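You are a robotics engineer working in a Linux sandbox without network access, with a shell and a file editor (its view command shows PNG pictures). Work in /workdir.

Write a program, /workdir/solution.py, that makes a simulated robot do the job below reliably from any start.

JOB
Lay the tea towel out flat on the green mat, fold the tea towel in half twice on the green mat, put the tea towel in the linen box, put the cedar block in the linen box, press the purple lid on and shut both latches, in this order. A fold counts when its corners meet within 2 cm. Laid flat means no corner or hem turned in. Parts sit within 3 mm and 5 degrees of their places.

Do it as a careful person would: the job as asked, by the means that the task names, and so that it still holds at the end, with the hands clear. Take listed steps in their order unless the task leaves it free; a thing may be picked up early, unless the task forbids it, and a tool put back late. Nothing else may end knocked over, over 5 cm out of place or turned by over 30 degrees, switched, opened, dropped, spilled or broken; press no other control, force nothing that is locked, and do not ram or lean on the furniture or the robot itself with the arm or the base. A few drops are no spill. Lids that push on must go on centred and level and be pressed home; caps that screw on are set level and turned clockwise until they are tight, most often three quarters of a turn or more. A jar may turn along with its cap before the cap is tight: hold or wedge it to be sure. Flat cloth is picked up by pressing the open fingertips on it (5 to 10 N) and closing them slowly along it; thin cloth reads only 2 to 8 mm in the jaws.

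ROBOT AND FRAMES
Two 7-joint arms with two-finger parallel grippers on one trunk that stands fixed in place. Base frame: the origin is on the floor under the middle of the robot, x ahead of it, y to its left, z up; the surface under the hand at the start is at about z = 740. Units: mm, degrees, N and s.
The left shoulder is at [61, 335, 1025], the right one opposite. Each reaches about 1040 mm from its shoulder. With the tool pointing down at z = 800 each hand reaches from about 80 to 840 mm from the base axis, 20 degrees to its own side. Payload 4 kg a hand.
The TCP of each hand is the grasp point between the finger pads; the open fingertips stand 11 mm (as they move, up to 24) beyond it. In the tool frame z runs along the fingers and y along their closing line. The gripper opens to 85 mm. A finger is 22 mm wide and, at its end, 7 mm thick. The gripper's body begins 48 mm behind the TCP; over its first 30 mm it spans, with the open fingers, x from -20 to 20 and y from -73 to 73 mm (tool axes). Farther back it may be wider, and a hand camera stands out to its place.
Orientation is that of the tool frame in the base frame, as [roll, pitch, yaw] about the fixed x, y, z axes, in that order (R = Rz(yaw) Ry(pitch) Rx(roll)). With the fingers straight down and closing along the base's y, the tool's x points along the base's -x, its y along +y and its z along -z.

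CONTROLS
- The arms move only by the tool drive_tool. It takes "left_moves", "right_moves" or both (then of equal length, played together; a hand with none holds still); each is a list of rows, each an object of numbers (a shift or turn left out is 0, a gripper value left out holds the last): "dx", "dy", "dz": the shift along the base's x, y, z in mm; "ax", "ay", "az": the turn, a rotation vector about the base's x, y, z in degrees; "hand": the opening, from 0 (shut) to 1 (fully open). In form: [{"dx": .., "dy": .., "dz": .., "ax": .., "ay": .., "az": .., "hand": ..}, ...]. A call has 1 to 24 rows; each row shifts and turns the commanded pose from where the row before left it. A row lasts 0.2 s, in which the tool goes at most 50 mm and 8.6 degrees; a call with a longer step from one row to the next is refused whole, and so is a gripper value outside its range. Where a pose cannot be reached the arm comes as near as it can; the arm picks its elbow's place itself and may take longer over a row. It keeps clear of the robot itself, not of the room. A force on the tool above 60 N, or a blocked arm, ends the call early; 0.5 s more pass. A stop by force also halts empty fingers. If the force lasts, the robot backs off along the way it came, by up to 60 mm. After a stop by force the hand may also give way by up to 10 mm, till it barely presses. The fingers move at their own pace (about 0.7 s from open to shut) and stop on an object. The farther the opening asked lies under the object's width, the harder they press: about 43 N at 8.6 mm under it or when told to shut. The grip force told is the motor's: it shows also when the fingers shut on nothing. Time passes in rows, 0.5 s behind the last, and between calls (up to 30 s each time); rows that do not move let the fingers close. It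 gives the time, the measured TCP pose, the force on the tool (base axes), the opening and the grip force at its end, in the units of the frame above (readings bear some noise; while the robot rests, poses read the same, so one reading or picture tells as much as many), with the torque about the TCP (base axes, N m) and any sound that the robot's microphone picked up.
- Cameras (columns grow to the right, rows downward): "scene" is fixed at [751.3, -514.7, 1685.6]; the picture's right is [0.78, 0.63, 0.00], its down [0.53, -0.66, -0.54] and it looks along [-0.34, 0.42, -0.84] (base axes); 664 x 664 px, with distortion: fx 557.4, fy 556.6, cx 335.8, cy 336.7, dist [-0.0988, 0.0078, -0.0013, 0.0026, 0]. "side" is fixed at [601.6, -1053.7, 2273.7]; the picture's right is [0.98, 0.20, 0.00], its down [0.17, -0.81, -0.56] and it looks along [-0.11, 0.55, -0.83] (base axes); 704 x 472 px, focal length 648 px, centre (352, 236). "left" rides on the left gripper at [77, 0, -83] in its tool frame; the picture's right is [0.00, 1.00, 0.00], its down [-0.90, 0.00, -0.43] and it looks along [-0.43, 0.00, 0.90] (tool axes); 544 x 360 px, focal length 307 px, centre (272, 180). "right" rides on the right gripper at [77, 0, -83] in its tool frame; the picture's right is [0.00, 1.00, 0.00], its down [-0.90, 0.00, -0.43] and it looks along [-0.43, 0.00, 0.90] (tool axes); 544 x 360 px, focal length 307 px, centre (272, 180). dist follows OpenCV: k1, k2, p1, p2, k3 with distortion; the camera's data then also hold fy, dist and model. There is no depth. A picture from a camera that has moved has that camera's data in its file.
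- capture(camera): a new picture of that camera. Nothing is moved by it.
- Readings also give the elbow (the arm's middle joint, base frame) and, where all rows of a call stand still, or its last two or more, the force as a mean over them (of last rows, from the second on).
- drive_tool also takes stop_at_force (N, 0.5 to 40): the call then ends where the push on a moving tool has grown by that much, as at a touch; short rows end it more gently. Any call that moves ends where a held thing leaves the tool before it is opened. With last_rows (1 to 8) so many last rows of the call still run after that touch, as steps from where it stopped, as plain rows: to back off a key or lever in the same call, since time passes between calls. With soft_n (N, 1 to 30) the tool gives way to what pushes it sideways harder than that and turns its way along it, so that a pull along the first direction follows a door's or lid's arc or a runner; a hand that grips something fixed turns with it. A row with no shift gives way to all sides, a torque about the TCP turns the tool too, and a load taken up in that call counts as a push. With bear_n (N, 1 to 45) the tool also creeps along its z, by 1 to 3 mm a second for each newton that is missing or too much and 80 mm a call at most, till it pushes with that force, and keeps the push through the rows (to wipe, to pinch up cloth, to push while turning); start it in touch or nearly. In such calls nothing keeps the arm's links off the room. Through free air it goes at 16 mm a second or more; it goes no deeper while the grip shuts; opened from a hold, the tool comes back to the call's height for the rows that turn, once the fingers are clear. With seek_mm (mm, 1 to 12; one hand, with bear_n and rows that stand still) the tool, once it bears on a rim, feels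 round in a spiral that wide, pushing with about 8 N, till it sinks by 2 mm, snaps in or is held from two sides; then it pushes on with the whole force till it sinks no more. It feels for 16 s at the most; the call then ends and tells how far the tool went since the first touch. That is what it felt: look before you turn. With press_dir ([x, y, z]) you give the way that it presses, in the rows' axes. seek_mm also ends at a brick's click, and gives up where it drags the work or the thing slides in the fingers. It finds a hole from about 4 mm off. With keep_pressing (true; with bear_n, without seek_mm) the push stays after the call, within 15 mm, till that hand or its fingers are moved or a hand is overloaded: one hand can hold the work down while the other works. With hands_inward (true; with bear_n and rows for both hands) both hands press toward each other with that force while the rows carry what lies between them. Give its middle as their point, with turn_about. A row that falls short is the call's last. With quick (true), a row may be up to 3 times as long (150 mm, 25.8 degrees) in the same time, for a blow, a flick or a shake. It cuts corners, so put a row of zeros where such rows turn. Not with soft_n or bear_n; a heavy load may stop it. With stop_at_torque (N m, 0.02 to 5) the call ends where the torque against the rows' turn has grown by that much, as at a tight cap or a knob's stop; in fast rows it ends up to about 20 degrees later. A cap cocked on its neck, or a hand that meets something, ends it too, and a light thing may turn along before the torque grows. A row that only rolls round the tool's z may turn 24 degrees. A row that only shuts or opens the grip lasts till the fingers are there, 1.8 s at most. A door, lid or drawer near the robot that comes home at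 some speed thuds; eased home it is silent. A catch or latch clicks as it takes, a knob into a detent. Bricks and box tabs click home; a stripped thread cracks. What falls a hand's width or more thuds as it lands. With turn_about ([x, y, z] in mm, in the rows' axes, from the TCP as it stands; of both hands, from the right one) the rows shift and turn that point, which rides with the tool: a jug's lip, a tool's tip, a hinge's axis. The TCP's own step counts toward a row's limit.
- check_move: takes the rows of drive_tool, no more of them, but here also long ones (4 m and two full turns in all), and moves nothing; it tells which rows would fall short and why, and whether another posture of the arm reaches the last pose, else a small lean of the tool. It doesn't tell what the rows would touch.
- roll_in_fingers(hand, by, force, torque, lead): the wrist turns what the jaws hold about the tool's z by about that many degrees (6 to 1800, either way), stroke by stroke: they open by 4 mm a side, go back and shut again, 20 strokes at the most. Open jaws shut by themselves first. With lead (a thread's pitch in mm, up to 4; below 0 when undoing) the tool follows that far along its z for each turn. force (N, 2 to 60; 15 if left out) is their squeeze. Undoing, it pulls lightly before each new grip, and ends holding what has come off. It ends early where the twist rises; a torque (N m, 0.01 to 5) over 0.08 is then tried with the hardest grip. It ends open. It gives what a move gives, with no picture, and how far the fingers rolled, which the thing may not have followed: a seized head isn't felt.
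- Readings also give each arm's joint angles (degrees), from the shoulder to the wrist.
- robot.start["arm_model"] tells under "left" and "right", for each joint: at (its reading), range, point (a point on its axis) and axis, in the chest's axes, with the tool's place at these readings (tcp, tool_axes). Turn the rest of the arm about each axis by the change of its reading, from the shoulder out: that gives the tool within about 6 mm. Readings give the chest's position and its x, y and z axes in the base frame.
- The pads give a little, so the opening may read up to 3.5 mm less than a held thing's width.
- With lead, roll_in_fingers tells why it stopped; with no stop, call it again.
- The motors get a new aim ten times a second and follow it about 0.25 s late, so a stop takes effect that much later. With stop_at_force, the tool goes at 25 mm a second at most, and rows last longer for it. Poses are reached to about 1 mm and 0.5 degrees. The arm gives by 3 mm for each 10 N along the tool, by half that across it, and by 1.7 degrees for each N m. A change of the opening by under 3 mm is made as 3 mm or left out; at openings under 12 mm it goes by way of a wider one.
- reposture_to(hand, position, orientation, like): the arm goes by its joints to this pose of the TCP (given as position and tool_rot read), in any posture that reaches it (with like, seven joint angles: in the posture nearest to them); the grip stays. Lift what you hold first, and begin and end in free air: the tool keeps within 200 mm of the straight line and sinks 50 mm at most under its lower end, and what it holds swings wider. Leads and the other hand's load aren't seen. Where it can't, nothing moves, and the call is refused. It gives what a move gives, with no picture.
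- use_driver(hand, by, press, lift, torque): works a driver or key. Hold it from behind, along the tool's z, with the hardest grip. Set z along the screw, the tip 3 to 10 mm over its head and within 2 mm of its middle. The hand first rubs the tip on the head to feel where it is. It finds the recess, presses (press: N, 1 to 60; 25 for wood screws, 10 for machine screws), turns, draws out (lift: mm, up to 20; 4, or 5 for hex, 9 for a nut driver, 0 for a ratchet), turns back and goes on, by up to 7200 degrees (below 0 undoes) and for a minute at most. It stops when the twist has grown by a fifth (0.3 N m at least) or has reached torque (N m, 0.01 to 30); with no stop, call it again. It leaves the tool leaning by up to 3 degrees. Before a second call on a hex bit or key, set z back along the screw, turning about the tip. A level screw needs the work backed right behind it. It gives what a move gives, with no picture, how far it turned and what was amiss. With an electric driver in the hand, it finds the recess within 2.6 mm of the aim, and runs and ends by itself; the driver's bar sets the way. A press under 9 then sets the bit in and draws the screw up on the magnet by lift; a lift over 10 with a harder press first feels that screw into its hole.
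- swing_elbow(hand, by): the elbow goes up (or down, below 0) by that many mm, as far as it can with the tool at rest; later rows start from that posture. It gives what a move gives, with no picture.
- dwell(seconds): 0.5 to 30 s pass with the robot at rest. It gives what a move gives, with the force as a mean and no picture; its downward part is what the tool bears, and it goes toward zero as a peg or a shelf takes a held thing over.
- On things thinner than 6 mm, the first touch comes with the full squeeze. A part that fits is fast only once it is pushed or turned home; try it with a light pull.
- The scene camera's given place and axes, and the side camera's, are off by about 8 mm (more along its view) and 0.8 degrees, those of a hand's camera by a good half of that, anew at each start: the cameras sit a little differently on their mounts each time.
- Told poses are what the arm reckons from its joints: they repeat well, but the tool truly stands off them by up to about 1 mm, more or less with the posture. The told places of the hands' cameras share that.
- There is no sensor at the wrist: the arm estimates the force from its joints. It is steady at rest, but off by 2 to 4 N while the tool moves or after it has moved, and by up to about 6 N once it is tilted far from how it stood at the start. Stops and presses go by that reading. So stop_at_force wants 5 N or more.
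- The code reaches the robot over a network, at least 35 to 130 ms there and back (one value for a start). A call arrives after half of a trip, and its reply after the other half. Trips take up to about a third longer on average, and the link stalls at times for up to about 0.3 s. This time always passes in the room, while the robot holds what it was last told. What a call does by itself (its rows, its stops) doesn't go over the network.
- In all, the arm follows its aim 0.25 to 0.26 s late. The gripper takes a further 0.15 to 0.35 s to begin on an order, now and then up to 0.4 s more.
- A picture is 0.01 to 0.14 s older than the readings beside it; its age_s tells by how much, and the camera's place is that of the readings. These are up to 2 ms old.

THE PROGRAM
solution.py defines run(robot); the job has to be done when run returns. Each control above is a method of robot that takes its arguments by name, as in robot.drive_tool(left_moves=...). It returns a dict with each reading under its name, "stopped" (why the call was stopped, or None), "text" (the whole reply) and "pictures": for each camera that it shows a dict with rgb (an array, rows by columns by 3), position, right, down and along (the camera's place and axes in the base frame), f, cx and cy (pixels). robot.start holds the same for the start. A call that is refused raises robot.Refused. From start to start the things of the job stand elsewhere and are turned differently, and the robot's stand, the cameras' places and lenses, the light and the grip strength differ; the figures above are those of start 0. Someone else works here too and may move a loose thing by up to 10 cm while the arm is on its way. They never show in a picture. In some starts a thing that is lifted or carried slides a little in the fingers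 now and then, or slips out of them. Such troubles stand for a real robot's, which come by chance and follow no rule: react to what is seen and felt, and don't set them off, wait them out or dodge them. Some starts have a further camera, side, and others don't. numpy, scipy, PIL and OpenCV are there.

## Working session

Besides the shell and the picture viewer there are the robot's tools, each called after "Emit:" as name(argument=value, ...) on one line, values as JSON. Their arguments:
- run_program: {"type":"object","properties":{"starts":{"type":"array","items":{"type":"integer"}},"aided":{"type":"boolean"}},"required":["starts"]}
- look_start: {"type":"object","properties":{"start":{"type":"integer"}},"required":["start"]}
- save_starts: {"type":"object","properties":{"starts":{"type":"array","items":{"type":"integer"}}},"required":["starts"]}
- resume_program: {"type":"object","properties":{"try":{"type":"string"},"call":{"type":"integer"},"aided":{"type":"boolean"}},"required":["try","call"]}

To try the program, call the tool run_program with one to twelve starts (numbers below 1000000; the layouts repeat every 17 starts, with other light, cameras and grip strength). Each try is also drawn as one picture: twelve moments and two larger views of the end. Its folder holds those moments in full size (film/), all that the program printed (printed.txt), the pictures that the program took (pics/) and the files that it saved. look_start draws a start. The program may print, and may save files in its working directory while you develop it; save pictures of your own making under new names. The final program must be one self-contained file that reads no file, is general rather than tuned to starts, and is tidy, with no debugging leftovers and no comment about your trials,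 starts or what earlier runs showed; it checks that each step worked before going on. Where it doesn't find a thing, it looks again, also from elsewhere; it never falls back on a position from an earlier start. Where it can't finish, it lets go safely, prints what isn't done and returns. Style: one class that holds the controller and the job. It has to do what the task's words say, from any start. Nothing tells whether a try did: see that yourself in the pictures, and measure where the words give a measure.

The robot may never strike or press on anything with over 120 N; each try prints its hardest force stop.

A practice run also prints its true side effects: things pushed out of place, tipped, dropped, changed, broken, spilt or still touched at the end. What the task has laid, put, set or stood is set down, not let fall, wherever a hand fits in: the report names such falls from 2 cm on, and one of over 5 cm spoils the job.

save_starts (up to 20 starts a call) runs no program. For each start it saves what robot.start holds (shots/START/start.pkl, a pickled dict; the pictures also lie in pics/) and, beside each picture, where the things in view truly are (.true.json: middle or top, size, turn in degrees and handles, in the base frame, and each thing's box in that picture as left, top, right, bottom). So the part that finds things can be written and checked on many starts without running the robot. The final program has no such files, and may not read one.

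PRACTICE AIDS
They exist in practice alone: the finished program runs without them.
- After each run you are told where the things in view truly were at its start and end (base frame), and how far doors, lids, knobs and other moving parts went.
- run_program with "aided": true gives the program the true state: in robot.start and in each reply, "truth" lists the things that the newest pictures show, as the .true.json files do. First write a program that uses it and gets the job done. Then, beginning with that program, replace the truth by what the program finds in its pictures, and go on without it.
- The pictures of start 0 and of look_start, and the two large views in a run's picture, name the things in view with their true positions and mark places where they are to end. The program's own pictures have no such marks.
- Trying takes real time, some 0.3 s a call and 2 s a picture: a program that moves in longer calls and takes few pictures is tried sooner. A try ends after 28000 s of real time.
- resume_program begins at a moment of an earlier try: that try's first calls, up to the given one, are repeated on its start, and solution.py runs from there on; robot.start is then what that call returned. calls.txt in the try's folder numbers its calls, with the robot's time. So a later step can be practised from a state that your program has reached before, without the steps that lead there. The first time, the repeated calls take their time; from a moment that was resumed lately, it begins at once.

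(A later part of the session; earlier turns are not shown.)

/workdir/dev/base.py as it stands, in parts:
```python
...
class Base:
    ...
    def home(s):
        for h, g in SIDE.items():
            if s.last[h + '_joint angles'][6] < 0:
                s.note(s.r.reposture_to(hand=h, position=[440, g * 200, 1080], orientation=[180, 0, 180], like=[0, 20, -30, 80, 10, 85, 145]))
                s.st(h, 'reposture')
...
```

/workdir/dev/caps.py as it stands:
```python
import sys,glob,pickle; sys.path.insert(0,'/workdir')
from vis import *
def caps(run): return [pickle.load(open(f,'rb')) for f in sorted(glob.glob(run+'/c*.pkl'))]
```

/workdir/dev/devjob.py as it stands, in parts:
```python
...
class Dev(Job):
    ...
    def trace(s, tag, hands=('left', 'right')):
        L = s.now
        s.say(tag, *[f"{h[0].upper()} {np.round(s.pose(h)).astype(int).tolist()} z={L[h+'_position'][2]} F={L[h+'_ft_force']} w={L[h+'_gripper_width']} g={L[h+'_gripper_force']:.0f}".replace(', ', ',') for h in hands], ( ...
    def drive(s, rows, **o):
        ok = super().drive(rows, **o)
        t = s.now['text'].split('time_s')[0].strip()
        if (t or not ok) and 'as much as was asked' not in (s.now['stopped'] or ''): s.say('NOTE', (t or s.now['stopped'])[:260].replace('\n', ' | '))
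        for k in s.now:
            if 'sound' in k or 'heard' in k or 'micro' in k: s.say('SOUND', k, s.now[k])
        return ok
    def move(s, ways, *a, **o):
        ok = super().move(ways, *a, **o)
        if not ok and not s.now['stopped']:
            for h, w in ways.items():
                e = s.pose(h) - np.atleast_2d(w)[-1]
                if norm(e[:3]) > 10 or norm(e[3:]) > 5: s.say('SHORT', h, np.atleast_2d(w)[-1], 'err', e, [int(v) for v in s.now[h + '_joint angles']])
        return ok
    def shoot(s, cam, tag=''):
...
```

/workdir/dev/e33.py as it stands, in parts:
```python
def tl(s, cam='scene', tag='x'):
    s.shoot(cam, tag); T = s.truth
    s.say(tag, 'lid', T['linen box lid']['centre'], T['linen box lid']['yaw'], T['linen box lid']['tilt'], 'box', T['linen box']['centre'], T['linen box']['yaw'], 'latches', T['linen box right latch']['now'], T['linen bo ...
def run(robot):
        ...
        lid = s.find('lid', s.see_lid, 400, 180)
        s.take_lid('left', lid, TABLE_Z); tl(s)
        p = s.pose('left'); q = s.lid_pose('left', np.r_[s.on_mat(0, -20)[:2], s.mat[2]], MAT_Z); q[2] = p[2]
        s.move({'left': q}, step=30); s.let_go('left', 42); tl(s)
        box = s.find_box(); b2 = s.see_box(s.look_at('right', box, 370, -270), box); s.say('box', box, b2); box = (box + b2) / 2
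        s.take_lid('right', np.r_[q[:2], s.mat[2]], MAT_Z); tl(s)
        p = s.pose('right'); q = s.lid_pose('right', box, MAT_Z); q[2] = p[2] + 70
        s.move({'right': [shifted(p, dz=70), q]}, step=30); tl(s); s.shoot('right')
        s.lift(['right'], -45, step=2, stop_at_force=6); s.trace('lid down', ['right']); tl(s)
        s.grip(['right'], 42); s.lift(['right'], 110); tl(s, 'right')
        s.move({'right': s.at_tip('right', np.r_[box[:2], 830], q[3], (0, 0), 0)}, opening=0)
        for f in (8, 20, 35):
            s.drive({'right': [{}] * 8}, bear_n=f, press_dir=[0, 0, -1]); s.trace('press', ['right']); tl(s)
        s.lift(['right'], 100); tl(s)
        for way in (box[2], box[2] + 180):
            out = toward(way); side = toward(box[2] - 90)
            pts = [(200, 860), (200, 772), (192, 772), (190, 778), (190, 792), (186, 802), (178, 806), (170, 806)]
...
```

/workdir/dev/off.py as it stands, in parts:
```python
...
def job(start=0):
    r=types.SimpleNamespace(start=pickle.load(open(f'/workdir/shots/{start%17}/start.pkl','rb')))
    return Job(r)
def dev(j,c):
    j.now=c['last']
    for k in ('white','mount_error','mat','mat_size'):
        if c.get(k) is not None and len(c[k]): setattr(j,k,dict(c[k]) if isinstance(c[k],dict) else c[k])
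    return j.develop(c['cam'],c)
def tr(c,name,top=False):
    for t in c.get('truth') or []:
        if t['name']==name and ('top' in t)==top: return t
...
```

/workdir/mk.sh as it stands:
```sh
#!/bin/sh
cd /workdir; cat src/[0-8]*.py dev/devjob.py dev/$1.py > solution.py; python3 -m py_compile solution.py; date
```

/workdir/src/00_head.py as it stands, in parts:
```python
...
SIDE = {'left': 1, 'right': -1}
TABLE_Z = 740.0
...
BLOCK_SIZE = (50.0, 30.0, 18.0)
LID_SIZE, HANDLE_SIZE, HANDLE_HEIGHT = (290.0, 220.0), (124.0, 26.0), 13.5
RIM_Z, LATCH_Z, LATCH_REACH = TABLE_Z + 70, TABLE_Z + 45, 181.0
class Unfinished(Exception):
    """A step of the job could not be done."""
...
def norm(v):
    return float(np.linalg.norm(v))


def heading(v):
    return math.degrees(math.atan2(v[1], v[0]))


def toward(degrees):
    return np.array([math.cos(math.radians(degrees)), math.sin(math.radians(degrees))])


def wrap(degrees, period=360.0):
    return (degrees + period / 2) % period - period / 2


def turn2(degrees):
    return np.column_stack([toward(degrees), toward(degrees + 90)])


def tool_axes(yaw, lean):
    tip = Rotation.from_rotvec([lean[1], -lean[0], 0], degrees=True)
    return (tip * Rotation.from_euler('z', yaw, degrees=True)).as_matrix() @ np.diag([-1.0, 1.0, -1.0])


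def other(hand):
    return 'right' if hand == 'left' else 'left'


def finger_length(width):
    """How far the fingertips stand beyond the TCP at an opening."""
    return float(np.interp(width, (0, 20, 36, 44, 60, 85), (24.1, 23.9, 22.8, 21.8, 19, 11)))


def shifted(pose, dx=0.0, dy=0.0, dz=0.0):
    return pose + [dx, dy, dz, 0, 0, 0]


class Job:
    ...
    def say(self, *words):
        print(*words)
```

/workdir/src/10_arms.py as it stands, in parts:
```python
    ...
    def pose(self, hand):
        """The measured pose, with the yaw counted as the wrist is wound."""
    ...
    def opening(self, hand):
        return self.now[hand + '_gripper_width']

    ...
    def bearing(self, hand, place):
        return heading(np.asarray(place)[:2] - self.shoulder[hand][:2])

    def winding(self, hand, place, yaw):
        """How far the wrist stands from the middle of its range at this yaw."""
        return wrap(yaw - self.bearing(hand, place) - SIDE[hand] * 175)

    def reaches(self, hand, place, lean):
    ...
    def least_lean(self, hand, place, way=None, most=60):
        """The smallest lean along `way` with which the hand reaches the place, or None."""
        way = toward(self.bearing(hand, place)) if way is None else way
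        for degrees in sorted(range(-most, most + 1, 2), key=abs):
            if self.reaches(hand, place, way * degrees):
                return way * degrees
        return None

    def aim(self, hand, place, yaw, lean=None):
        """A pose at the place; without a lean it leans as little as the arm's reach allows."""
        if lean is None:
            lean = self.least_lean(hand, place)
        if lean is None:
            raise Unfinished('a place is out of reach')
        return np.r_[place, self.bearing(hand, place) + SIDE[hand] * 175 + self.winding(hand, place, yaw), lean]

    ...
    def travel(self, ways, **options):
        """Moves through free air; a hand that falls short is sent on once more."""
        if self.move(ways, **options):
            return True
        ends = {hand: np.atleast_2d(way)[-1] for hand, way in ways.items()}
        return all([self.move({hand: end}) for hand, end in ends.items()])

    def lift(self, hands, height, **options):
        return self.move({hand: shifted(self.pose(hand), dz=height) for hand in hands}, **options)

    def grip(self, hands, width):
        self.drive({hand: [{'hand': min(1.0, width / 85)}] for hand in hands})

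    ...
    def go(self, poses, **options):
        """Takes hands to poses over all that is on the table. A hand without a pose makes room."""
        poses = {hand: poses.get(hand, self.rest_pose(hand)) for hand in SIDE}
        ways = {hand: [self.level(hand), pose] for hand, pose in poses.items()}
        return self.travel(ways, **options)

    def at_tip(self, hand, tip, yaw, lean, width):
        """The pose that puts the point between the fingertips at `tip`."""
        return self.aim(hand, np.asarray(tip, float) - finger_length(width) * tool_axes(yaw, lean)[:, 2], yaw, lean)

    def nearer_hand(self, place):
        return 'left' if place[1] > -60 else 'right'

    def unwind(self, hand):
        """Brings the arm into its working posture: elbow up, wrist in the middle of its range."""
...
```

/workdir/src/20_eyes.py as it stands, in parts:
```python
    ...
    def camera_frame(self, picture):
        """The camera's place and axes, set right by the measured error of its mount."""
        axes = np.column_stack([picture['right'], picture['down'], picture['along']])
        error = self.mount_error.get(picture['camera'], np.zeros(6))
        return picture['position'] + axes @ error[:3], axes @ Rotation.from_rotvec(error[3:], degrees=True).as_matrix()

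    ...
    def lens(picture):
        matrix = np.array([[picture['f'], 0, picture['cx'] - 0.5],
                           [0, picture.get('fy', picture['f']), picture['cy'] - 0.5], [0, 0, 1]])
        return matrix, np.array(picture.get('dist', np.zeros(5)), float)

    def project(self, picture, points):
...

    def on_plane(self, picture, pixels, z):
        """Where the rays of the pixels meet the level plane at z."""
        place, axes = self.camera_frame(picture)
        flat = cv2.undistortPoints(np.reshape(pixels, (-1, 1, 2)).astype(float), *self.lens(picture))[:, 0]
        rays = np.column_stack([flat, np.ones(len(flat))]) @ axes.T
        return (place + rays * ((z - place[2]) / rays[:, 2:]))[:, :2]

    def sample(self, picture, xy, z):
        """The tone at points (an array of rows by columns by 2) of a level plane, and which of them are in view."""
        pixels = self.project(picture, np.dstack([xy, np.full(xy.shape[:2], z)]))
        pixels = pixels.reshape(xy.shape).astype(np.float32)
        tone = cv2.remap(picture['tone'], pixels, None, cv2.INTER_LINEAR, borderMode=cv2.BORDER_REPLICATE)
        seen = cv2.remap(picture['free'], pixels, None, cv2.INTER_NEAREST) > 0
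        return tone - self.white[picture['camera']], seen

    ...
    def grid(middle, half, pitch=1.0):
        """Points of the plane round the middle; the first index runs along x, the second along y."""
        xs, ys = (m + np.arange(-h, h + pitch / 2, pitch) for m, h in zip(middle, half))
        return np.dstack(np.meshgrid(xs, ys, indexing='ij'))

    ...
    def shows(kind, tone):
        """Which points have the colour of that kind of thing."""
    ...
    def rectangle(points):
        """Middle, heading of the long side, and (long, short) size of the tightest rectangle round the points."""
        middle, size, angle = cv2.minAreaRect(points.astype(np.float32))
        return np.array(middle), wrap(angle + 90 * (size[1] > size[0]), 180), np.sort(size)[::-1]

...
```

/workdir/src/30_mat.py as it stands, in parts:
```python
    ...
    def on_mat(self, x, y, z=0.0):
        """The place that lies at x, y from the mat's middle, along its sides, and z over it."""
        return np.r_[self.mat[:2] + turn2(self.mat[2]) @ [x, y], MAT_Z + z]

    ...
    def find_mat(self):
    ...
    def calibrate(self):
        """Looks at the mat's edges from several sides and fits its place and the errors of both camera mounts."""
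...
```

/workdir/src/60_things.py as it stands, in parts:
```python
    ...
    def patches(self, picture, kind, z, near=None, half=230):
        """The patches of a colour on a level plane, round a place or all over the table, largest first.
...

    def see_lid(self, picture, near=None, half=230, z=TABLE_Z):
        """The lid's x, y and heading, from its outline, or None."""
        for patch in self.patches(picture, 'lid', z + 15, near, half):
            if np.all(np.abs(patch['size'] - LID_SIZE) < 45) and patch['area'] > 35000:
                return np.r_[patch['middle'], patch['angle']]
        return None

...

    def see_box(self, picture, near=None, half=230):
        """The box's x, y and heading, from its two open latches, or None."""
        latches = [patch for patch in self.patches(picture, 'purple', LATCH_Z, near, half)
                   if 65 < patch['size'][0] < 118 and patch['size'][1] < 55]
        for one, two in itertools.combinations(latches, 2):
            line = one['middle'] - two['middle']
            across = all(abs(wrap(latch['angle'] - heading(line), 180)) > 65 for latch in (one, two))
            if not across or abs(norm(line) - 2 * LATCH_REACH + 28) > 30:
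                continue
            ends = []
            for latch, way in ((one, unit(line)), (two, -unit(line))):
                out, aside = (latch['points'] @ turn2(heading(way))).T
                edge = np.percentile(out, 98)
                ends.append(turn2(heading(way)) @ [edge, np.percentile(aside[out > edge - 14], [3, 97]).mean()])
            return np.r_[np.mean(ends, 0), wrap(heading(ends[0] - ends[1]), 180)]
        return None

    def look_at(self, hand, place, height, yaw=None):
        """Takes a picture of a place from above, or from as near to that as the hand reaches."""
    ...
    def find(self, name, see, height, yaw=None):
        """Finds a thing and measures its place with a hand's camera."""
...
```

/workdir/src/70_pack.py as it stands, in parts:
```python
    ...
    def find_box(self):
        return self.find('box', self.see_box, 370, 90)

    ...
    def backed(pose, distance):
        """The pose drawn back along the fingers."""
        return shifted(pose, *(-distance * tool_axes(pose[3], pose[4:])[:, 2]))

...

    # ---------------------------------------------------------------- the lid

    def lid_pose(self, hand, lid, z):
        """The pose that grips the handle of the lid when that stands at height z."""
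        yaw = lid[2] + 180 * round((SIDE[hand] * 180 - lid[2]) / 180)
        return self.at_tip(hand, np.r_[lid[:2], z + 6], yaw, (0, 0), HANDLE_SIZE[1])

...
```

View /workdir/v/a.png

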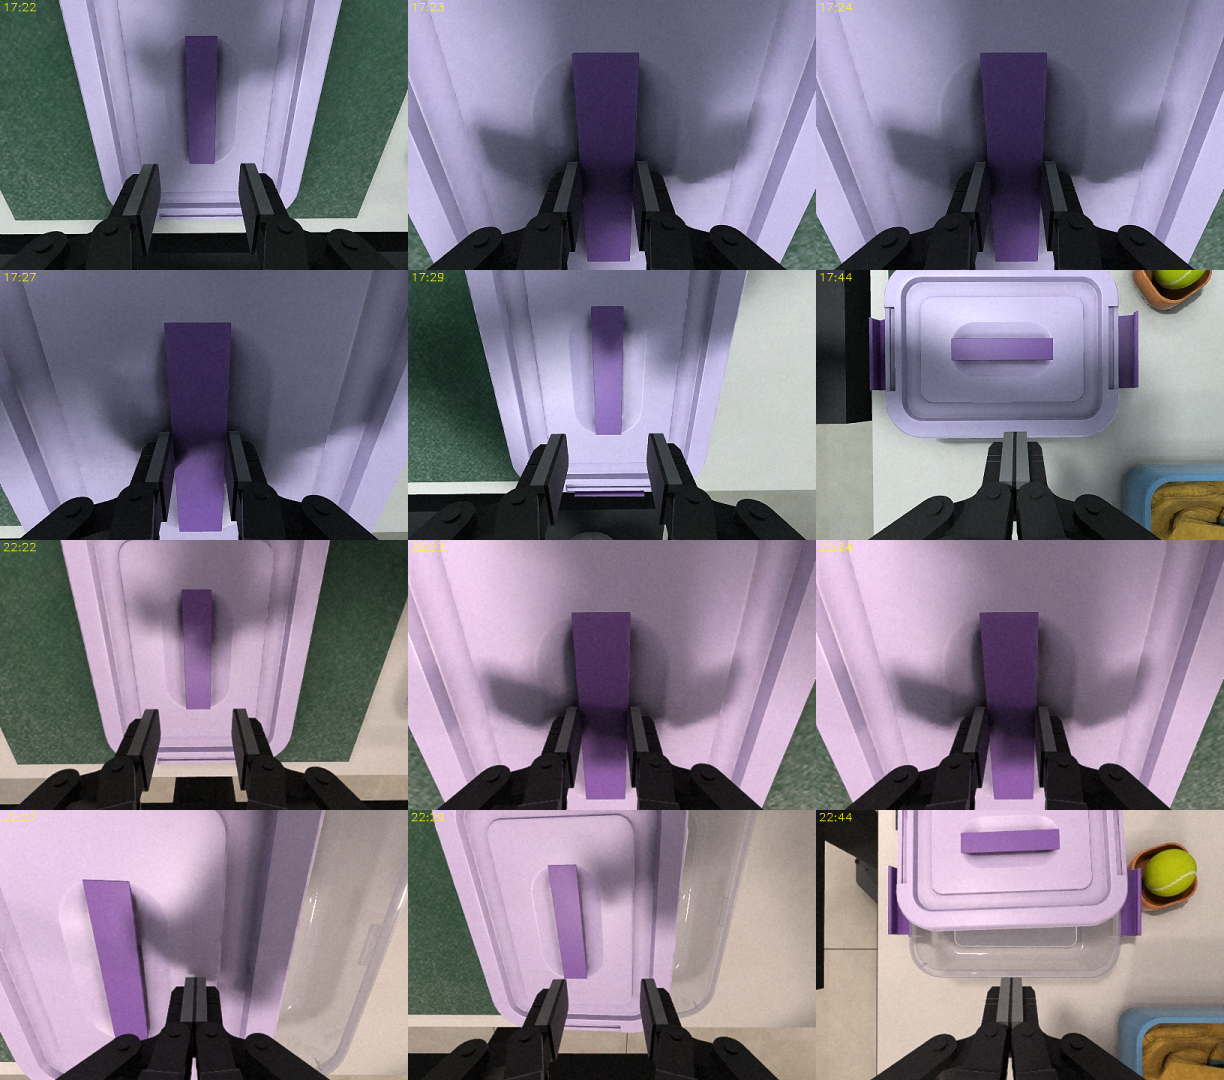

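```bash
cd /workdir && python3 - <<'E'
s=open('src/60_things.py').read()
a=s.index("    def see_lid("); b=s.index("    def see_box(")
s=s[:a]+'''    def see_lid(self, picture, near=None, half=260):
        """The lid's x, y and heading, roughly and from its outline, or None."""
        for patch in self.patches(picture, 'lid', TABLE_Z + 30, near, half):
            if np.all(np.abs(patch['size'] / LID_SIZE - 1.1) < 0.35) and patch['area'] > 35000:
                return np.r_[patch['middle'], patch['angle']]
        return None

    def lid_outline(self, picture, near):
        """The rays to the edge of the lid-coloured patch that lies at a place."""
        mask = self.shows('lid', cv2.GaussianBlur(picture['tone'], (0, 0), 1) - self.white[picture['camera']])
        middle = self.project(picture, np.r_[near[:2], TABLE_Z + 40])[0]
        blobs = [blob for blob in self.blobs(mask & (picture['free'] > 0)) if blob.sum() > 8000]
        if not blobs:
            return np.zeros((0, 3))
        blob = min(blobs, key=lambda blob: norm(np.argwhere(blob).mean(0)[::-1] - middle))
        edge = max(cv2.findContours(blob.astype(np.uint8), cv2.RETR_EXTERNAL, cv2.CHAIN_APPROX_NONE)[0], key=len)[::3, 0]
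        clear = cv2.erode(picture['free'], np.ones((9, 9), np.uint8), borderValue=0)
        return self.rays(picture, edge[clear[edge[:, 1], edge[:, 0]] > 0])

    def fit_lid(self, pictures, near):
        """The lid's pose, at the middle of its handle's top, fitted to its outline in pictures from two places."""
        views = [(self.camera_frame(picture)[0], self.lid_outline(picture, near)) for picture in pictures]

        def misses(lid):
            axes, off = tool_axes(lid[3], lid[4:]), []
            for place, rays in views:
                start, ways = (place - lid[:3]) @ axes, rays @ axes
                over = np.array([np.abs(start[:2] + ways[:, :2] * (depth - start[2]) / ways[:, 2:])
                                 for depth in (-2, HANDLE_HEIGHT)]) - np.array(LID_SIZE) / 2 + LID_ROUNDING
                outside = np.linalg.norm(np.maximum(over, 0), axis=2) + np.minimum(over.max(2), 0) - LID_ROUNDING
                off.append(outside.min(0))
            return np.concatenate(off)

        if min(len(rays) for _, rays in views) < 60:
            return None
        lid = np.r_[near[:2], TABLE_Z + 40, near[2], 0, 0]
        for scale in (10, 3, 1):
            lid = least_squares(misses, lid, loss='cauchy', f_scale=scale, x_scale='jac').x
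        return lid if np.median(np.abs(misses(lid))) < 3 and norm(lid[4:]) < 40 else None

    def see_handle(self, picture, lid):
        """The lid's pose set right, in its own plane, by where its darker handle shows; None if that doesn't."""
        xy, normal = self.grid(lid[:2], (90, 90), 0.5), tool_axes(lid[3], lid[4:])[:, 2]
        z = lid[2] - (xy - lid[:2]) @ normal[:2] / normal[2]
        tone, seen = self.sample(picture, xy, z)
        mask = self.shows('lid', tone) & seen
        if mask.sum() < 20000:
            return None
        green = cv2.GaussianBlur(tone[..., 1], (0, 0), 1)
        pale, deep = np.percentile(green[mask], [65, 6])
        for blob in self.blobs(mask & (green < pale + 0.45 * min(deep - pale, -0.15)), 7)[:1]:
            middle, _, size = self.rectangle(xy[blob])
            if np.all(np.abs(size - HANDLE_SIZE) < (16, 9)):
                turn = wrap(heading(np.linalg.eigh(np.cov(xy[blob].T))[1][:, 1]) - lid[3], 180)
                return lid + np.r_[middle - lid[:2], (lid[:2] - middle) @ normal[:2] / normal[2], turn, 0, 0]
        return None

'''+s[b:]
open('src/60_things.py','w').write(s)
s=open('src/20_eyes.py').read()
a=s.index("    def on_plane("); b=s.index("    def sample(")
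s=s[:a]+'''    def rays(self, picture, pixels):
        flat = cv2.undistortPoints(np.reshape(pixels, (-1, 1, 2)).astype(float), *self.lens(picture))[:, 0]
        return np.column_stack([flat, np.ones(len(flat))]) @ self.camera_frame(picture)[1].T

    def on_plane(self, picture, pixels, z):
        """Where the rays of the pixels meet the level plane at z."""
        place, rays = self.camera_frame(picture)[0], self.rays(picture, pixels)
        return (place + rays * ((z - place[2]) / rays[:, 2:]))[:, :2]

'''+s[b:]
open('src/20_eyes.py','w').write(s)
s=open('src/00_head.py').read()
s=s.replace("LID_SIZE, HANDLE_SIZE, HANDLE_HEIGHT = (290.0, 220.0), (124.0, 26.0), 13.5","LID_SIZE, LID_ROUNDING, HANDLE_SIZE, HANDLE_HEIGHT = (290.0, 220.0), 42.0, (124.0, 26.0), 13.5")
open('src/00_head.py','w').write(s)
E
cat > dev/t_lid.py <<'E'
import sys,json,time; sys.path.insert(0,'/workdir/dev')
from off import *
R=lambda v:None if v is None else np.round(v,1).tolist()
for s in (17,18,20,22,23,28,30):
    cs=caps(f'runs/032_start{s}'); j=job(s); L=tr(cs[12],'linen box lid')
    ps=[dev(j,cs[i]) for i in (12,14)]; g=j.see_lid(ps[0],L['centre']); t=time.time()
    print(s,R(j.fit_lid(ps,g)-np.r_[L['centre'][:2],753.5,0,0,0]),R(j.fit_lid(ps[:1],g)-np.r_[L['centre'][:2],753.5,0,0,0]),round(time.time()-t,2))
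for s in (17,22):
    cs=caps(f'runs/033_start{s}'); j=job(s); L=tr(cs[43],'linen box lid')
    p=dev(j,cs[43]); g=j.see_lid(p,L['centre']); print(L['centre'],L['yaw'],L['tilt'],R(g),R(j.fit_lid([p],g)))
    for i in (22,23,26):
        p=dev(j,cs[i]); q=j.pose('right'); l=q+[0,0,-20,0,0,0]; h=j.see_handle(p,l); print(i,R(q),R(h), tr(cs[i],'linen box lid')['centre'])
E
python3 dev/t_lid.py
```

```text
17 [-1.3, -0.1, -2.7, 0.2, 0.4, -0.1] [-3.5, 0.1, -3.4, 0.1, 0.8, -0.2] 0.06
18 [0.7, 0.8, -3.1, -0.0, 0.1, 0.2] [4.2, 0.9, -3.7, -0.1, -0.1, 0.1] 0.05
20 [-1.2, -0.1, -4.7, 0.0, 0.1, 0.2] [-2.8, 0.0, -5.2, 0.0, 0.4, 0.2] 0.06
22 [0.8, 1.7, -4.1, 0.1, 0.1, -0.6] [-1.0, 1.6, -4.5, 0.1, 0.1, -0.5] 0.05
23 [0.7, 0.8, -3.4, -0.0, 0.3, 0.1] [4.4, -1.4, -3.2, -0.1, 0.0, 3.6] 0.06
28 [-1.4, 0.4, -4.0, 0.0, 0.2, -0.1] [5.2, 4.4, -1.5, -0.0, -0.1, -6.3] 0.06
30 [-2.4, -0.3, -4.7, 0.2, 0.5, -0.3] [1.9, -3.1, -3.9, 0.2, 0.0, 4.6] 0.05
[409.0, -366.0, 807.0] 180.0 0 [408.5, -361.5, 0.0] [450.4, -357.2, 849.7, -0.5, -23.1, -13.1]
22 [390.2, -39.9, 778.0, -179.9, 0.2, 0.0] [389.2, -39.4, 758.0, -180.4, 0.2, 0.0] [390.0, -39.0, 752.0]
23 [389.4, -40.3, 798.4, -179.9, 0.2, 0.0] [388.9, -39.5, 778.4, -180.3, 0.2, 0.0] [390.0, -40.0, 773.0]
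26 [425.5, -367.0, 867.6, -180.3, 0.1, -0.1] [424.5, -366.8, 847.6, -181.1, 0.1, -0.1] [426.0, -367.0, 842.0]
[518.0, -249.0, 817.0] -178.0 5 [524.0, -274.5, 0.0] [523.5, -255.0, 823.1, 2.9, -2.1, -22.1]
22 [491.8, 9.3, 777.7, -180.2, -0.1, 0.0] [492.0, 10.6, 757.7, -180.5, -0.1, 0.0] [491.0, 10.0, 753.0]
23 [491.7, 9.3, 797.9, -180.3, -0.1, 0.0] [492.5, 10.6, 777.9, -180.3, -0.1, 0.0] [491.0, 10.0, 772.0]
26 [522.3, -289.0, 867.5, -179.6, 0.1, 0.2] None [519.0, -237.0, 816.0]
```

```bash
cd /workdir && python3 - <<'E'
s=open('src/60_things.py').read()
s=s.replace("for depth in (-2, HANDLE_HEIGHT)","for depth in (2, HANDLE_HEIGHT)")
s=s.replace('''        mask = self.shows('lid', cv2.GaussianBlur(picture['tone'], (0, 0), 1) - self.white[picture['camera']])
''','''        tone = cv2.GaussianBlur(picture['tone'], (0, 0), 1) - self.white[picture['camera']]
        mask = self.shows('lid', tone)
''')
s=s.replace("cv2.erode(picture['free'], np.ones((9, 9), np.uint8), borderValue=0)","cv2.erode(picture['free'] * ~self.shows('purple', tone), np.ones((9, 9), np.uint8), borderValue=0)")
open('src/60_things.py','w').write(s)
s=open('src/70_pack.py').read()
a=s.index("    def lid_pose(")
s=s[:a]+'''    def find_lid(self):
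        for _ in range(3):
            near = self.find('lid', self.see_lid, 450, 90)
            hand = self.nearer_hand(near)
            lid = self.fit_lid([self.look_at(hand, near[:2] + [x, 0], 450, SIDE[hand] * 90) for x in (-60, 70)], near)
            self.say('lid', lid)
            if lid is not None:
                lid[4:] *= norm(lid[4:]) > 2
                return lid
        raise Unfinished('it does not show how the lid lies')

    def lid_grip(self, hand, lid):
        """The pose of a hand that holds the lid by its handle."""
        yaw = lid[3] + 180 * (abs(self.winding(hand, lid, lid[3])) > 90)
        return self.backed(self.aim(hand, lid[:3], yaw, lid[4:]), finger_length(HANDLE_SIZE[1]) - 3.5)

    def can_hold_lid(self, hand, lid):
        pose = self.lid_grip(hand, lid)
        return all(self.reaches(hand, self.backed(pose, distance)[:3], pose[4:]) for distance in (0, 100))

    def take_lid(self, hand, lid):
        """Grips the lid's handle after a last look from close by, and lifts it a little; tells whether it holds."""
        for _ in range(3):
            self.go({hand: self.backed(self.lid_grip(hand, lid), 100)}, opening={hand: 36})
            seen = self.see_handle(self.shoot(hand), lid)
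            self.say('handle', seen, lid)
            if seen is None:
                return False
            moved, lid = norm(seen[:2] - lid[:2]), seen
            if moved < 4:
                break
        pose = self.lid_grip(hand, lid)
        self.move({hand: self.backed(pose, 14)}, step=25)
        self.move({hand: self.backed(pose, -25)}, step=3, stop_at_force=5)
        self.trace('touch', [hand])
        self.grip([hand], 0)
        self.trace('gripped', [hand])
        self.lift([hand], 18, step=6)
        self.trace('lifted', [hand])
        return self.holds_lid(hand)

    def holds_lid(self, hand):
        return abs(self.opening(hand) - HANDLE_SIZE[1]) < 5

    def carry_lid(self, hand, goal):
        """Sets the held lid down at the goal, a level pose of the lid, allowing for how it sits in the fingers."""
        start, pose = self.pose(hand), self.lid_grip(hand, goal)
        height = max(start[2] + 100 * math.sin(math.radians(norm(start[4:]))), pose[2] + 30)
        self.move({hand: [np.r_[start[:2], height, start[3:]], np.r_[pose[:2], height, pose[3:]], shifted(pose, dz=24)]}, step=25)
        if self.holds_lid(hand):
            seen = self.see_handle(self.shoot(hand), shifted(goal, dz=24))
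            self.say('in hand', seen, goal)
            if seen is not None:
                off = (seen[:2] - goal[:2]) @ toward(goal[3])
                pose = shifted(pose, *(-off * toward(goal[3]) * (abs(off) > 1.5)))
                pose[3] -= (seen[3] - goal[3]) * (abs(seen[3] - goal[3]) > 1.2)
            self.move({hand: shifted(pose, dz=18)})
            self.move({hand: shifted(pose, dz=-8)}, step=2, stop_at_force=8)
            self.trace('lid down', [hand])
        self.grip([hand], 42)
        self.lift([hand], 60)

    def measure_box(self):
        """The box's place as the mean of two opposite views, whose errors cancel."""
        for _ in range(3):
            box = self.find_box()
            hand = self.nearer_hand(box)
            again = self.see_box(self.look_at(hand, box, 370, SIDE[hand] * 270), box)
            if again is not None and norm(again[:2] - box[:2]) < 5:
                return box + np.r_[again[:2] - box[:2], wrap(again[2] - box[2], 180)] / 2
        return box

    def press_lid(self, hand, lid):
        """Presses on the middle of the lid; tells whether that then lies as low as it does when it is home."""
        pose = self.at_tip(hand, lid[:3], self.lid_grip(hand, lid)[3], (0, 0), 0)
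        self.go({hand: shifted(pose, dz=60)}, opening={hand: 0})
        self.move({hand: shifted(pose, dz=10)})
        self.drive({hand: [{}] * 12}, bear_n=32, press_dir=[0, 0, -1])
        self.trace('press', [hand])
        height = self.pose(hand)[2] - finger_length(0)
        self.lift([hand], 80)
        return height < LID_HOME_Z + 5.5

    def put_lid_on(self):
        """Brings the lid on to the box and presses it home. A lid that lies where the hand at the box cannot take it
        level goes on to the mat first."""
        box = self.places['box']
        hand = self.nearer_hand(box)
        for _ in range(12):
            lid = self.find_lid()
            level = norm(lid[4:]) < 2.5
            if level and lid[2] > RIM_Z - 10 and norm(lid[:2] - box[:2]) < 25 and self.press_lid(hand, lid):
                return
            if level and lid[2] < TABLE_Z + 30 and self.can_hold_lid(hand, lid):
                box = self.measure_box()
                carrier, goal = hand, np.r_[box[:2], LID_HOME_Z, box[2], 0, 0]
            else:
                carrier = hand if self.can_hold_lid(hand, lid) else other(hand)
                goal = np.r_[self.on_mat(-10, 10, HANDLE_HEIGHT), self.mat[2], 0, 0]
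            if self.take_lid(carrier, lid):
                self.carry_lid(carrier, goal)
                self.places['lid'] = goal[[0, 1, 3]]
            else:
                self.grip([carrier], 42)
        raise Unfinished('the lid is not on the box')

    # ---------------------------------------------------------------- the latches

    def latch_way(self, hand, box, out):
        """Poses along which the side of the shut fingers lifts a latch by its tip and swings it to the lid."""
        arc = [(194, 110), (194, 21), (178, 22), (177, 32), (176, 43), (173.5, 51), (169, 58), (162.5, 64), (156, 67), (138, 68)]
        for slope in sorted(range(-45, 46, 3), key=lambda slope: abs(slope - 7)):
            lean = toward(box[2] + 90 * np.sign(toward(box[2] + 90)[1]) * -SIDE[hand]) * slope
            way = [self.at_tip(hand, np.r_[box[:2] + out * (reach + 11), TABLE_Z + z], box[2] + 180, lean, 0) for reach, z in arc]
            if all(self.reaches(hand, pose[:3], lean) for pose in way):
                return way
        raise Unfinished('a latch is out of reach')

    def hold_box(self, hand, box):
        """Leaves a hand pressing on the lid, so that the light box stays in its place."""
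        tip = np.r_[box[:2] + turn2(box[2]) @ [35, SIDE[hand] * 52], LID_HOME_Z - 3]
        lean = self.least_lean(hand, tip + [0, 0, 100])
        if lean is None:
            raise Unfinished('the box is out of reach')
        pose = self.at_tip(hand, tip, self.bearing(hand, tip) + SIDE[hand] * 315, lean, 0)
        self.go({hand: shifted(pose, dz=60)}, opening=0)
        self.move({hand: shifted(pose, dz=10)})
        self.drive({hand: [{}] * 10}, bear_n=28, press_dir=[0, 0, -1], keep_pressing=True)
        self.trace('hold', [hand])

    def shut_latch(self, hand, box, out):
        way = self.latch_way(hand, box, out)
        self.travel({hand: [self.level(hand), shifted(way[0], dz=60), way[0]]})
        if self.move({hand: way[1]}, step=5, stop_at_force=8):
            self.move({hand: way[2:-1]}, step=4)
            self.trace('swung'); self.tl()
            self.move({hand: way[-1]}, step=2, stop_at_force=24)
            self.trace('pushed'); self.tl()
            self.move({hand: way[-3]})
        self.travel({hand: self.level(hand)})
E
open('src/70_pack.py','w').write(s)
s=open('src/00_head.py').read()
s=s.replace("RIM_Z, LATCH_Z, LATCH_REACH = TABLE_Z + 70, TABLE_Z + 45, 181.0","RIM_Z, LID_HOME_Z, LATCH_Z, LATCH_REACH = TABLE_Z + 70, TABLE_Z + 71, TABLE_Z + 45, 181.0")
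open('src/00_head.py','w').write(s)
s=open('dev/devjob.py').read()
s=s.replace("    def peek(",'''    def tl(s, cam='scene', tag='x'):
        s.shoot(cam, tag); T = s.truth
        if T: s.say(tag, 'lid', T['linen box lid']['centre'], T['linen box lid']['yaw'], T['linen box lid']['tilt'], 'box', T['linen box']['centre'], T['linen box']['yaw'], 'latches', T['linen box right latch']['now'], T['linen box left latch']['now'])
    def peek(''')
open('dev/devjob.py','w').write(s)
E
sed -i '$d' src/70_pack.py; tail -3 src/70_pack.py
```

```text
  File "<stdin>", line 11
    s=s[:a]+'''    def find_lid(self):
            ^
SyntaxError: unterminated triple-quoted string literal (detected at line 150)
bash: syntax error near unexpected token `'src/70_pack.py','w''
bash: `open('src/70_pack.py','w').write(s)'
```

```bash
cd /workdir && python3 - <<'E'
s=open('src/60_things.py').read()
s=s.replace("for depth in (-2, HANDLE_HEIGHT)","for depth in (2, HANDLE_HEIGHT)")
s=s.replace('''        mask = self.shows('lid', cv2.GaussianBlur(picture['tone'], (0, 0), 1) - self.white[picture['camera']])
''','''        tone = cv2.GaussianBlur(picture['tone'], (0, 0), 1) - self.white[picture['camera']]
        mask = self.shows('lid', tone)
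''')
s=s.replace("cv2.erode(picture['free'], np.ones((9, 9), np.uint8), borderValue=0)","cv2.erode(picture['free'] * ~self.shows('purple', tone), np.ones((9, 9), np.uint8), borderValue=0)")
open('src/60_things.py','w').write(s)
s=open('src/70_pack.py').read()
a=s.index("    # ---------------------------------------------------------------- the lid")
open('src/70_pack.py','w').write(s[:a])
s=open('src/00_head.py').read()
s=s.replace("RIM_Z, LATCH_Z, LATCH_REACH = TABLE_Z + 70, TABLE_Z + 45, 181.0","RIM_Z, LID_HOME_Z, LATCH_Z, LATCH_REACH = TABLE_Z + 70, TABLE_Z + 71, TABLE_Z + 45, 181.0")
open('src/00_head.py','w').write(s)
s=open('dev/devjob.py').read()
s=s.replace("    def peek(",'''    def tl(s, cam='scene', tag='x'):
        s.shoot(cam, tag); T = s.truth
        if T: s.say(tag, 'lid', T['linen box lid']['centre'], T['linen box lid']['yaw'], T['linen box lid']['tilt'], 'box', T['linen box']['centre'], T['linen box']['yaw'], 'latches', T['linen box right latch']['now'], T['linen box left latch']['now'])
    def peek(''')
open('dev/devjob.py','w').write(s)
E
cat > src/75_lid.py <<'E'
    # ---------------------------------------------------------------- the lid

    def find_lid(self):
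        for _ in range(3):
            near = self.find('lid', self.see_lid, 450, 90)
            hand = self.nearer_hand(near)
            lid = self.fit_lid([self.look_at(hand, near[:2] + [x, 0], 450, SIDE[hand] * 90) for x in (-60, 70)], near)
            self.say('lid', lid)
            if lid is not None:
                lid[4:] *= norm(lid[4:]) > 2
                return lid
        raise Unfinished('it does not show how the lid lies')

    def lid_grip(self, hand, lid):
        """The pose of a hand that holds the lid by its handle."""
        yaw = lid[3] + 180 * (abs(self.winding(hand, lid, lid[3])) > 90)
        return self.backed(self.aim(hand, lid[:3], yaw, lid[4:]), finger_length(HANDLE_SIZE[1]) - 3.5)

    def can_hold_lid(self, hand, lid):
        pose = self.lid_grip(hand, lid)
        return all(self.reaches(hand, self.backed(pose, distance)[:3], pose[4:]) for distance in (0, 100))

    def take_lid(self, hand, lid):
        """Grips the lid's handle after a last look from close by, and lifts it a little; tells whether it holds."""
        for _ in range(3):
            self.go({hand: self.backed(self.lid_grip(hand, lid), 100)}, opening={hand: 36})
            seen = self.see_handle(self.shoot(hand), lid)
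            self.say('handle', seen, lid)
            if seen is None:
                return False
            moved, lid = norm(seen[:2] - lid[:2]), seen
            if moved < 4:
                break
        pose = self.lid_grip(hand, lid)
        self.move({hand: self.backed(pose, 14)}, step=25)
        self.move({hand: self.backed(pose, -25)}, step=3, stop_at_force=5)
        self.trace('touch', [hand])
        self.grip([hand], 0)
        self.trace('gripped', [hand])
        self.lift([hand], 18, step=6)
        self.trace('lifted', [hand])
        return self.holds_lid(hand)

    def holds_lid(self, hand):
        return abs(self.opening(hand) - HANDLE_SIZE[1]) < 5

    def carry_lid(self, hand, goal):
        """Sets the held lid down at the goal, a level pose of the lid, allowing for how it sits in the fingers."""
        start, pose = self.pose(hand), self.lid_grip(hand, goal)
        height = max(start[2] + 100 * math.sin(math.radians(norm(start[4:]))), pose[2] + 30)
        self.move({hand: [np.r_[start[:2], height, start[3:]], np.r_[pose[:2], height, pose[3:]], shifted(pose, dz=24)]}, step=25)
        if self.holds_lid(hand):
            seen = self.see_handle(self.shoot(hand), shifted(goal, dz=24))
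            self.say('in hand', seen, goal)
            if seen is not None:
                off = (seen[:2] - goal[:2]) @ toward(goal[3])
                pose = shifted(pose, *(-off * toward(goal[3]) * (abs(off) > 1.5)))
                pose[3] -= (seen[3] - goal[3]) * (abs(seen[3] - goal[3]) > 1.2)
            self.move({hand: shifted(pose, dz=18)})
            self.move({hand: shifted(pose, dz=-8)}, step=2, stop_at_force=8)
            self.trace('lid down', [hand])
        self.grip([hand], 42)
        self.lift([hand], 60)

    def measure_box(self):
        """The box's place as the mean of two opposite views, whose errors cancel."""
        for _ in range(3):
            box = self.find_box()
            hand = self.nearer_hand(box)
            again = self.see_box(self.look_at(hand, box, 370, SIDE[hand] * 270), box)
            if again is not None and norm(again[:2] - box[:2]) < 5:
                return box + np.r_[again[:2] - box[:2], wrap(again[2] - box[2], 180)] / 2
        return box

    def press_lid(self, hand, lid):
        """Presses on the middle of the lid; tells whether that then lies as low as it does when it is home."""
        pose = self.at_tip(hand, lid[:3], self.lid_grip(hand, lid)[3], (0, 0), 0)
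        self.go({hand: shifted(pose, dz=60)}, opening={hand: 0})
        self.move({hand: shifted(pose, dz=10)})
        self.drive({hand: [{}] * 12}, bear_n=32, press_dir=[0, 0, -1])
        self.trace('press', [hand])
        height = self.pose(hand)[2] - finger_length(0)
        self.lift([hand], 80)
        return height < LID_HOME_Z + 5.5

    def put_lid_on(self):
        """Brings the lid on to the box and presses it home. A lid that lies where the hand at the box cannot take it
        level goes on to the mat first."""
        box = self.places['box']
        hand = self.nearer_hand(box)
        for _ in range(12):
            lid = self.find_lid()
            level = norm(lid[4:]) < 2.5
            if level and lid[2] > RIM_Z - 10 and norm(lid[:2] - box[:2]) < 25 and self.press_lid(hand, lid):
                return lid
            if level and lid[2] < TABLE_Z + 30 and self.can_hold_lid(hand, lid):
                box = self.measure_box()
                carrier, goal = hand, np.r_[box[:2], LID_HOME_Z, box[2], 0, 0]
            else:
                carrier = hand if self.can_hold_lid(hand, lid) else other(hand)
                goal = np.r_[self.on_mat(-10, 10, HANDLE_HEIGHT), self.mat[2], 0, 0]
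            if self.take_lid(carrier, lid):
                self.carry_lid(carrier, goal)
                self.places['lid'] = goal[[0, 1, 3]]
            else:
                self.grip([carrier], 42)
        raise Unfinished('the lid is not on the box')

    # ---------------------------------------------------------------- the latches

    def latch_way(self, hand, box, out):
        """Poses along which the side of the shut fingers lifts a latch by its tip and swings it to the lid."""
        arc = [(194, 110), (194, 21), (178, 22), (177, 32), (176, 43), (173.5, 51), (169, 58), (162.5, 64), (156, 67), (138, 68)]
        for slope in sorted(range(-45, 46, 3), key=lambda slope: abs(slope - 7)):
            lean = toward(box[2] - SIDE[hand] * 90) * slope
            way = [self.at_tip(hand, np.r_[box[:2] + out * (reach + 11), TABLE_Z + z], box[2] + 180, lean, 0) for reach, z in arc]
            if all(self.reaches(hand, pose[:3], lean) for pose in way):
                return way
        raise Unfinished('a latch is out of reach')

    def hold_box(self, hand, box):
        """Leaves a hand pressing on the lid, so that the light box stays in its place."""
        tip = np.r_[box[:2] + turn2(box[2]) @ [35, SIDE[hand] * 52], LID_HOME_Z - 3]
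        lean = self.least_lean(hand, tip + [0, 0, 100])
        if lean is None:
            raise Unfinished('the box is out of reach')
        pose = self.at_tip(hand, tip, self.bearing(hand, tip) + SIDE[hand] * 315, lean, 0)
        self.go({hand: shifted(pose, dz=60)}, opening=0)
        self.move({hand: shifted(pose, dz=10)})
        self.drive({hand: [{}] * 10}, bear_n=28, press_dir=[0, 0, -1], keep_pressing=True)
        self.trace('hold', [hand])

    def shut_latch(self, hand, box, out):
        way = self.latch_way(hand, box, out)
        self.travel({hand: [self.level(hand), shifted(way[0], dz=60), way[0]]})
        if self.move({hand: way[1]}, step=5, stop_at_force=8):
            self.move({hand: way[2:5]}, step=4)
            self.trace('half'); self.tl()
            self.move({hand: way[5:-1]}, step=4)
            self.trace('swung'); self.tl()
            self.move({hand: way[-1]}, step=2, stop_at_force=24)
            self.trace('pushed'); self.tl()
            self.move({hand: way[-3]})
        self.travel({hand: self.level(hand)})
E
cat > dev/e34.py <<'E'
def run(robot):
    s = Dev(robot)
    try:
        s.find_mat(); s.calibrate(); s.find_box()
        s.put_lid_on(); s.tl()
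        box = s.find_box(); s.say('box', box)
        s.go({}); s.unwind('right')
        s.hold_box('left', box)
        for turn in (180, 0): s.shut_latch('right', box, toward(box[2] + turn))
        s.lift(['left'], 80)
        s.look_at('right', box, 370, -90); s.tl()
    except Exception:
        import traceback; s.say(traceback.format_exc())
E
./mk.sh e34
```

```text
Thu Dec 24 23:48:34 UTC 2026
```

Emit:
run_program(starts=[17,22], aided=true)

```text
start 17: the program ran to its end; ended at 165 s after 103 calls; force stops 0; side effects: none; picture: runs/034_start17/film.png
truly, at the start (base frame, mm): tea towel middle [700.0, -63.0, 762.0], its own corners [[757.0, 39.0, 742.0], [650.0, -60.0, 741.0], [682.0, -189.0, 742.0], [801.0, -45.0, 741.0]], 24% lying open; green mat top [390.0, -20.0, 743.0], turned -90.0 degrees; linen box top [425.0, -368.0, 744.0], turned -180.0 degrees; cedar block middle [664.0, 218.0, 749.0], turned -156.0 degrees; linen box lid middle [390.0, 338.0, 749.0], turned -180.0 degrees; linen box middle [425.0, -368.0, 775.0], turned -180.0 degrees; linen box left latch middle [589.0, -368.0, 784.0], turned to 118.0 degrees (shut 0.0, open 120.0); tennis ball middle [656.0, -239.0, 778.0], turned 125.0 degrees; ball dish middle [656.0, -239.0, 755.0], turned -55.0 degrees; linen box right latch middle [262.0, -368.0, 784.0], turned to 118.0 degrees (shut 0.0, open 120.0)
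truly, at the end (base frame, mm): tea towel middle [700.0, -63.0, 762.0], its own corners [[757.0, 39.0, 742.0], [650.0, -60.0, 741.0], [682.0, -189.0, 742.0], [801.0, -45.0, 741.0]], 24% lying open; green mat top [390.0, -20.0, 743.0], turned -90.0 degrees; linen box top [423.0, -370.0, 744.0], turned 179.0 degrees; cedar block middle [664.0, 218.0, 749.0], turned -156.0 degrees; linen box lid middle [423.0, -370.0, 807.0], turned 179.0 degrees; linen box middle [423.0, -370.0, 775.0], turned 179.0 degrees; linen box left latch middle [569.0, -373.0, 806.0], turned to -0.0 degrees (shut 0.0, open 120.0); linen box right latch middle [262.0, -367.0, 800.0], turned to 62.0 degrees (shut 0.0, open 120.0); pawn middle [395.0, 727.0, 760.0], turned -83.0 degrees; die middle [452.0, 727.0, 751.0], turned -85.0 degrees; pawn middle [395.0, 783.0, 760.0], turned -97.0 degrees; dice shaker middle [515.0, 727.0, 760.0], turned -87.0 degrees; counter tub middle [452.0, 783.0, 757.0], turned -92.0 degrees; counter tub middle [452.0, 839.0, 757.0], turned -93.0 degrees; card pack middle [512.0, 815.0, 761.0], turned -94.0 degrees; tennis ball middle [656.0, -239.0, 778.0], turned 125.0 degrees
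truly, parts that move: linen box left latch turns from 0 (shut) to 120 (open) degrees: 118 at the start, -0 to 118.8 on the way, -0 at the end; linen box right latch turns from 0 (shut) to 120 (open) degrees: 118 at the start, 38.5 to 118.4 on the way, 62 at the end

start 22: the program ran to its end; ended at 151 s after 90 calls; force stops 0; side effects: none; picture: runs/034_start22/film.png
truly, at the start (base frame, mm): tea towel middle [771.0, -15.0, 762.0], its own corners [[732.0, 114.0, 742.0], [717.0, -35.0, 741.0], [834.0, -85.0, 741.0], [838.0, 52.0, 741.0]], 23% lying open; green mat top [490.0, 30.0, 743.0], turned -90.0 degrees; linen box top [525.0, -318.0, 744.0], turned 180.0 degrees; cedar block middle [746.0, 441.0, 749.0], turned -73.0 degrees; linen box lid middle [490.0, 388.0, 749.0], turned 180.0 degrees; linen box middle [525.0, -318.0, 775.0], turned 180.0 degrees; linen box right latch middle [362.0, -318.0, 784.0], turned to 118.0 degrees (shut 0.0, open 120.0); linen box left latch middle [688.0, -318.0, 784.0], turned to 118.0 degrees (shut 0.0, open 120.0); tennis ball middle [750.0, -274.0, 778.0], turned 108.0 degrees; ball dish middle [750.0, -274.0, 755.0], turned -72.0 degrees
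truly, at the end (base frame, mm): tea towel middle [771.0, -15.0, 762.0], its own corners [[732.0, 114.0, 742.0], [717.0, -35.0, 741.0], [834.0, -85.0, 741.0], [838.0, 52.0, 741.0]], 23% lying open; green mat top [490.0, 30.0, 743.0], turned -90.0 degrees; cedar block middle [746.0, 441.0, 749.0], turned -73.0 degrees; linen box lid middle [524.0, -317.0, 807.0], turned -179.0 degrees; linen box middle [524.0, -317.0, 775.0], turned -179.0 degrees; linen box right latch middle [363.0, -320.0, 799.0], turned to 64.4 degrees (shut 0.0, open 120.0); linen box left latch middle [688.0, -315.0, 785.0], turned to 114.9 degrees (shut 0.0, open 120.0); pawn middle [495.0, 777.0, 760.0], turned -83.0 degrees; tennis ball middle [760.0, -271.0, 778.0], turned 106.0 degrees; ball dish middle [750.0, -274.0, 755.0], turned -72.0 degrees; die middle [552.0, 777.0, 751.0], turned -85.0 degrees; pawn middle [495.0, 833.0, 760.0], turned -97.0 degrees; counter tub middle [552.0, 833.0, 757.0], turned -92.0 degrees; dice shaker middle [615.0, 777.0, 760.0], turned -87.0 degrees; yellow t-shirt middle [825.0, -584.0, 776.0], its own corners (two of the hem, then the upper outer ends) [[755.0, -586.0, 745.0], [813.0, -584.0, 745.0], [852.0, -681.0, 745.0], [764.0, -506.0, 750.0]], the middle of its top edge [931.0, -600.0, 746.0], 21% lying open; wash basket middle [830.0, -595.0, 777.0], turned -90.0 degrees
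truly, parts that move: linen box right latch turns from 0 (shut) to 120 (open) degrees: 118 at the start, 56.5 to 118.4 on the way, 64.4 at the end; linen box left latch turns from 0 (shut) to 120 (open) degrees: 118 at the start, 114.8 to 118.6 on the way, 114.9 at the end
```

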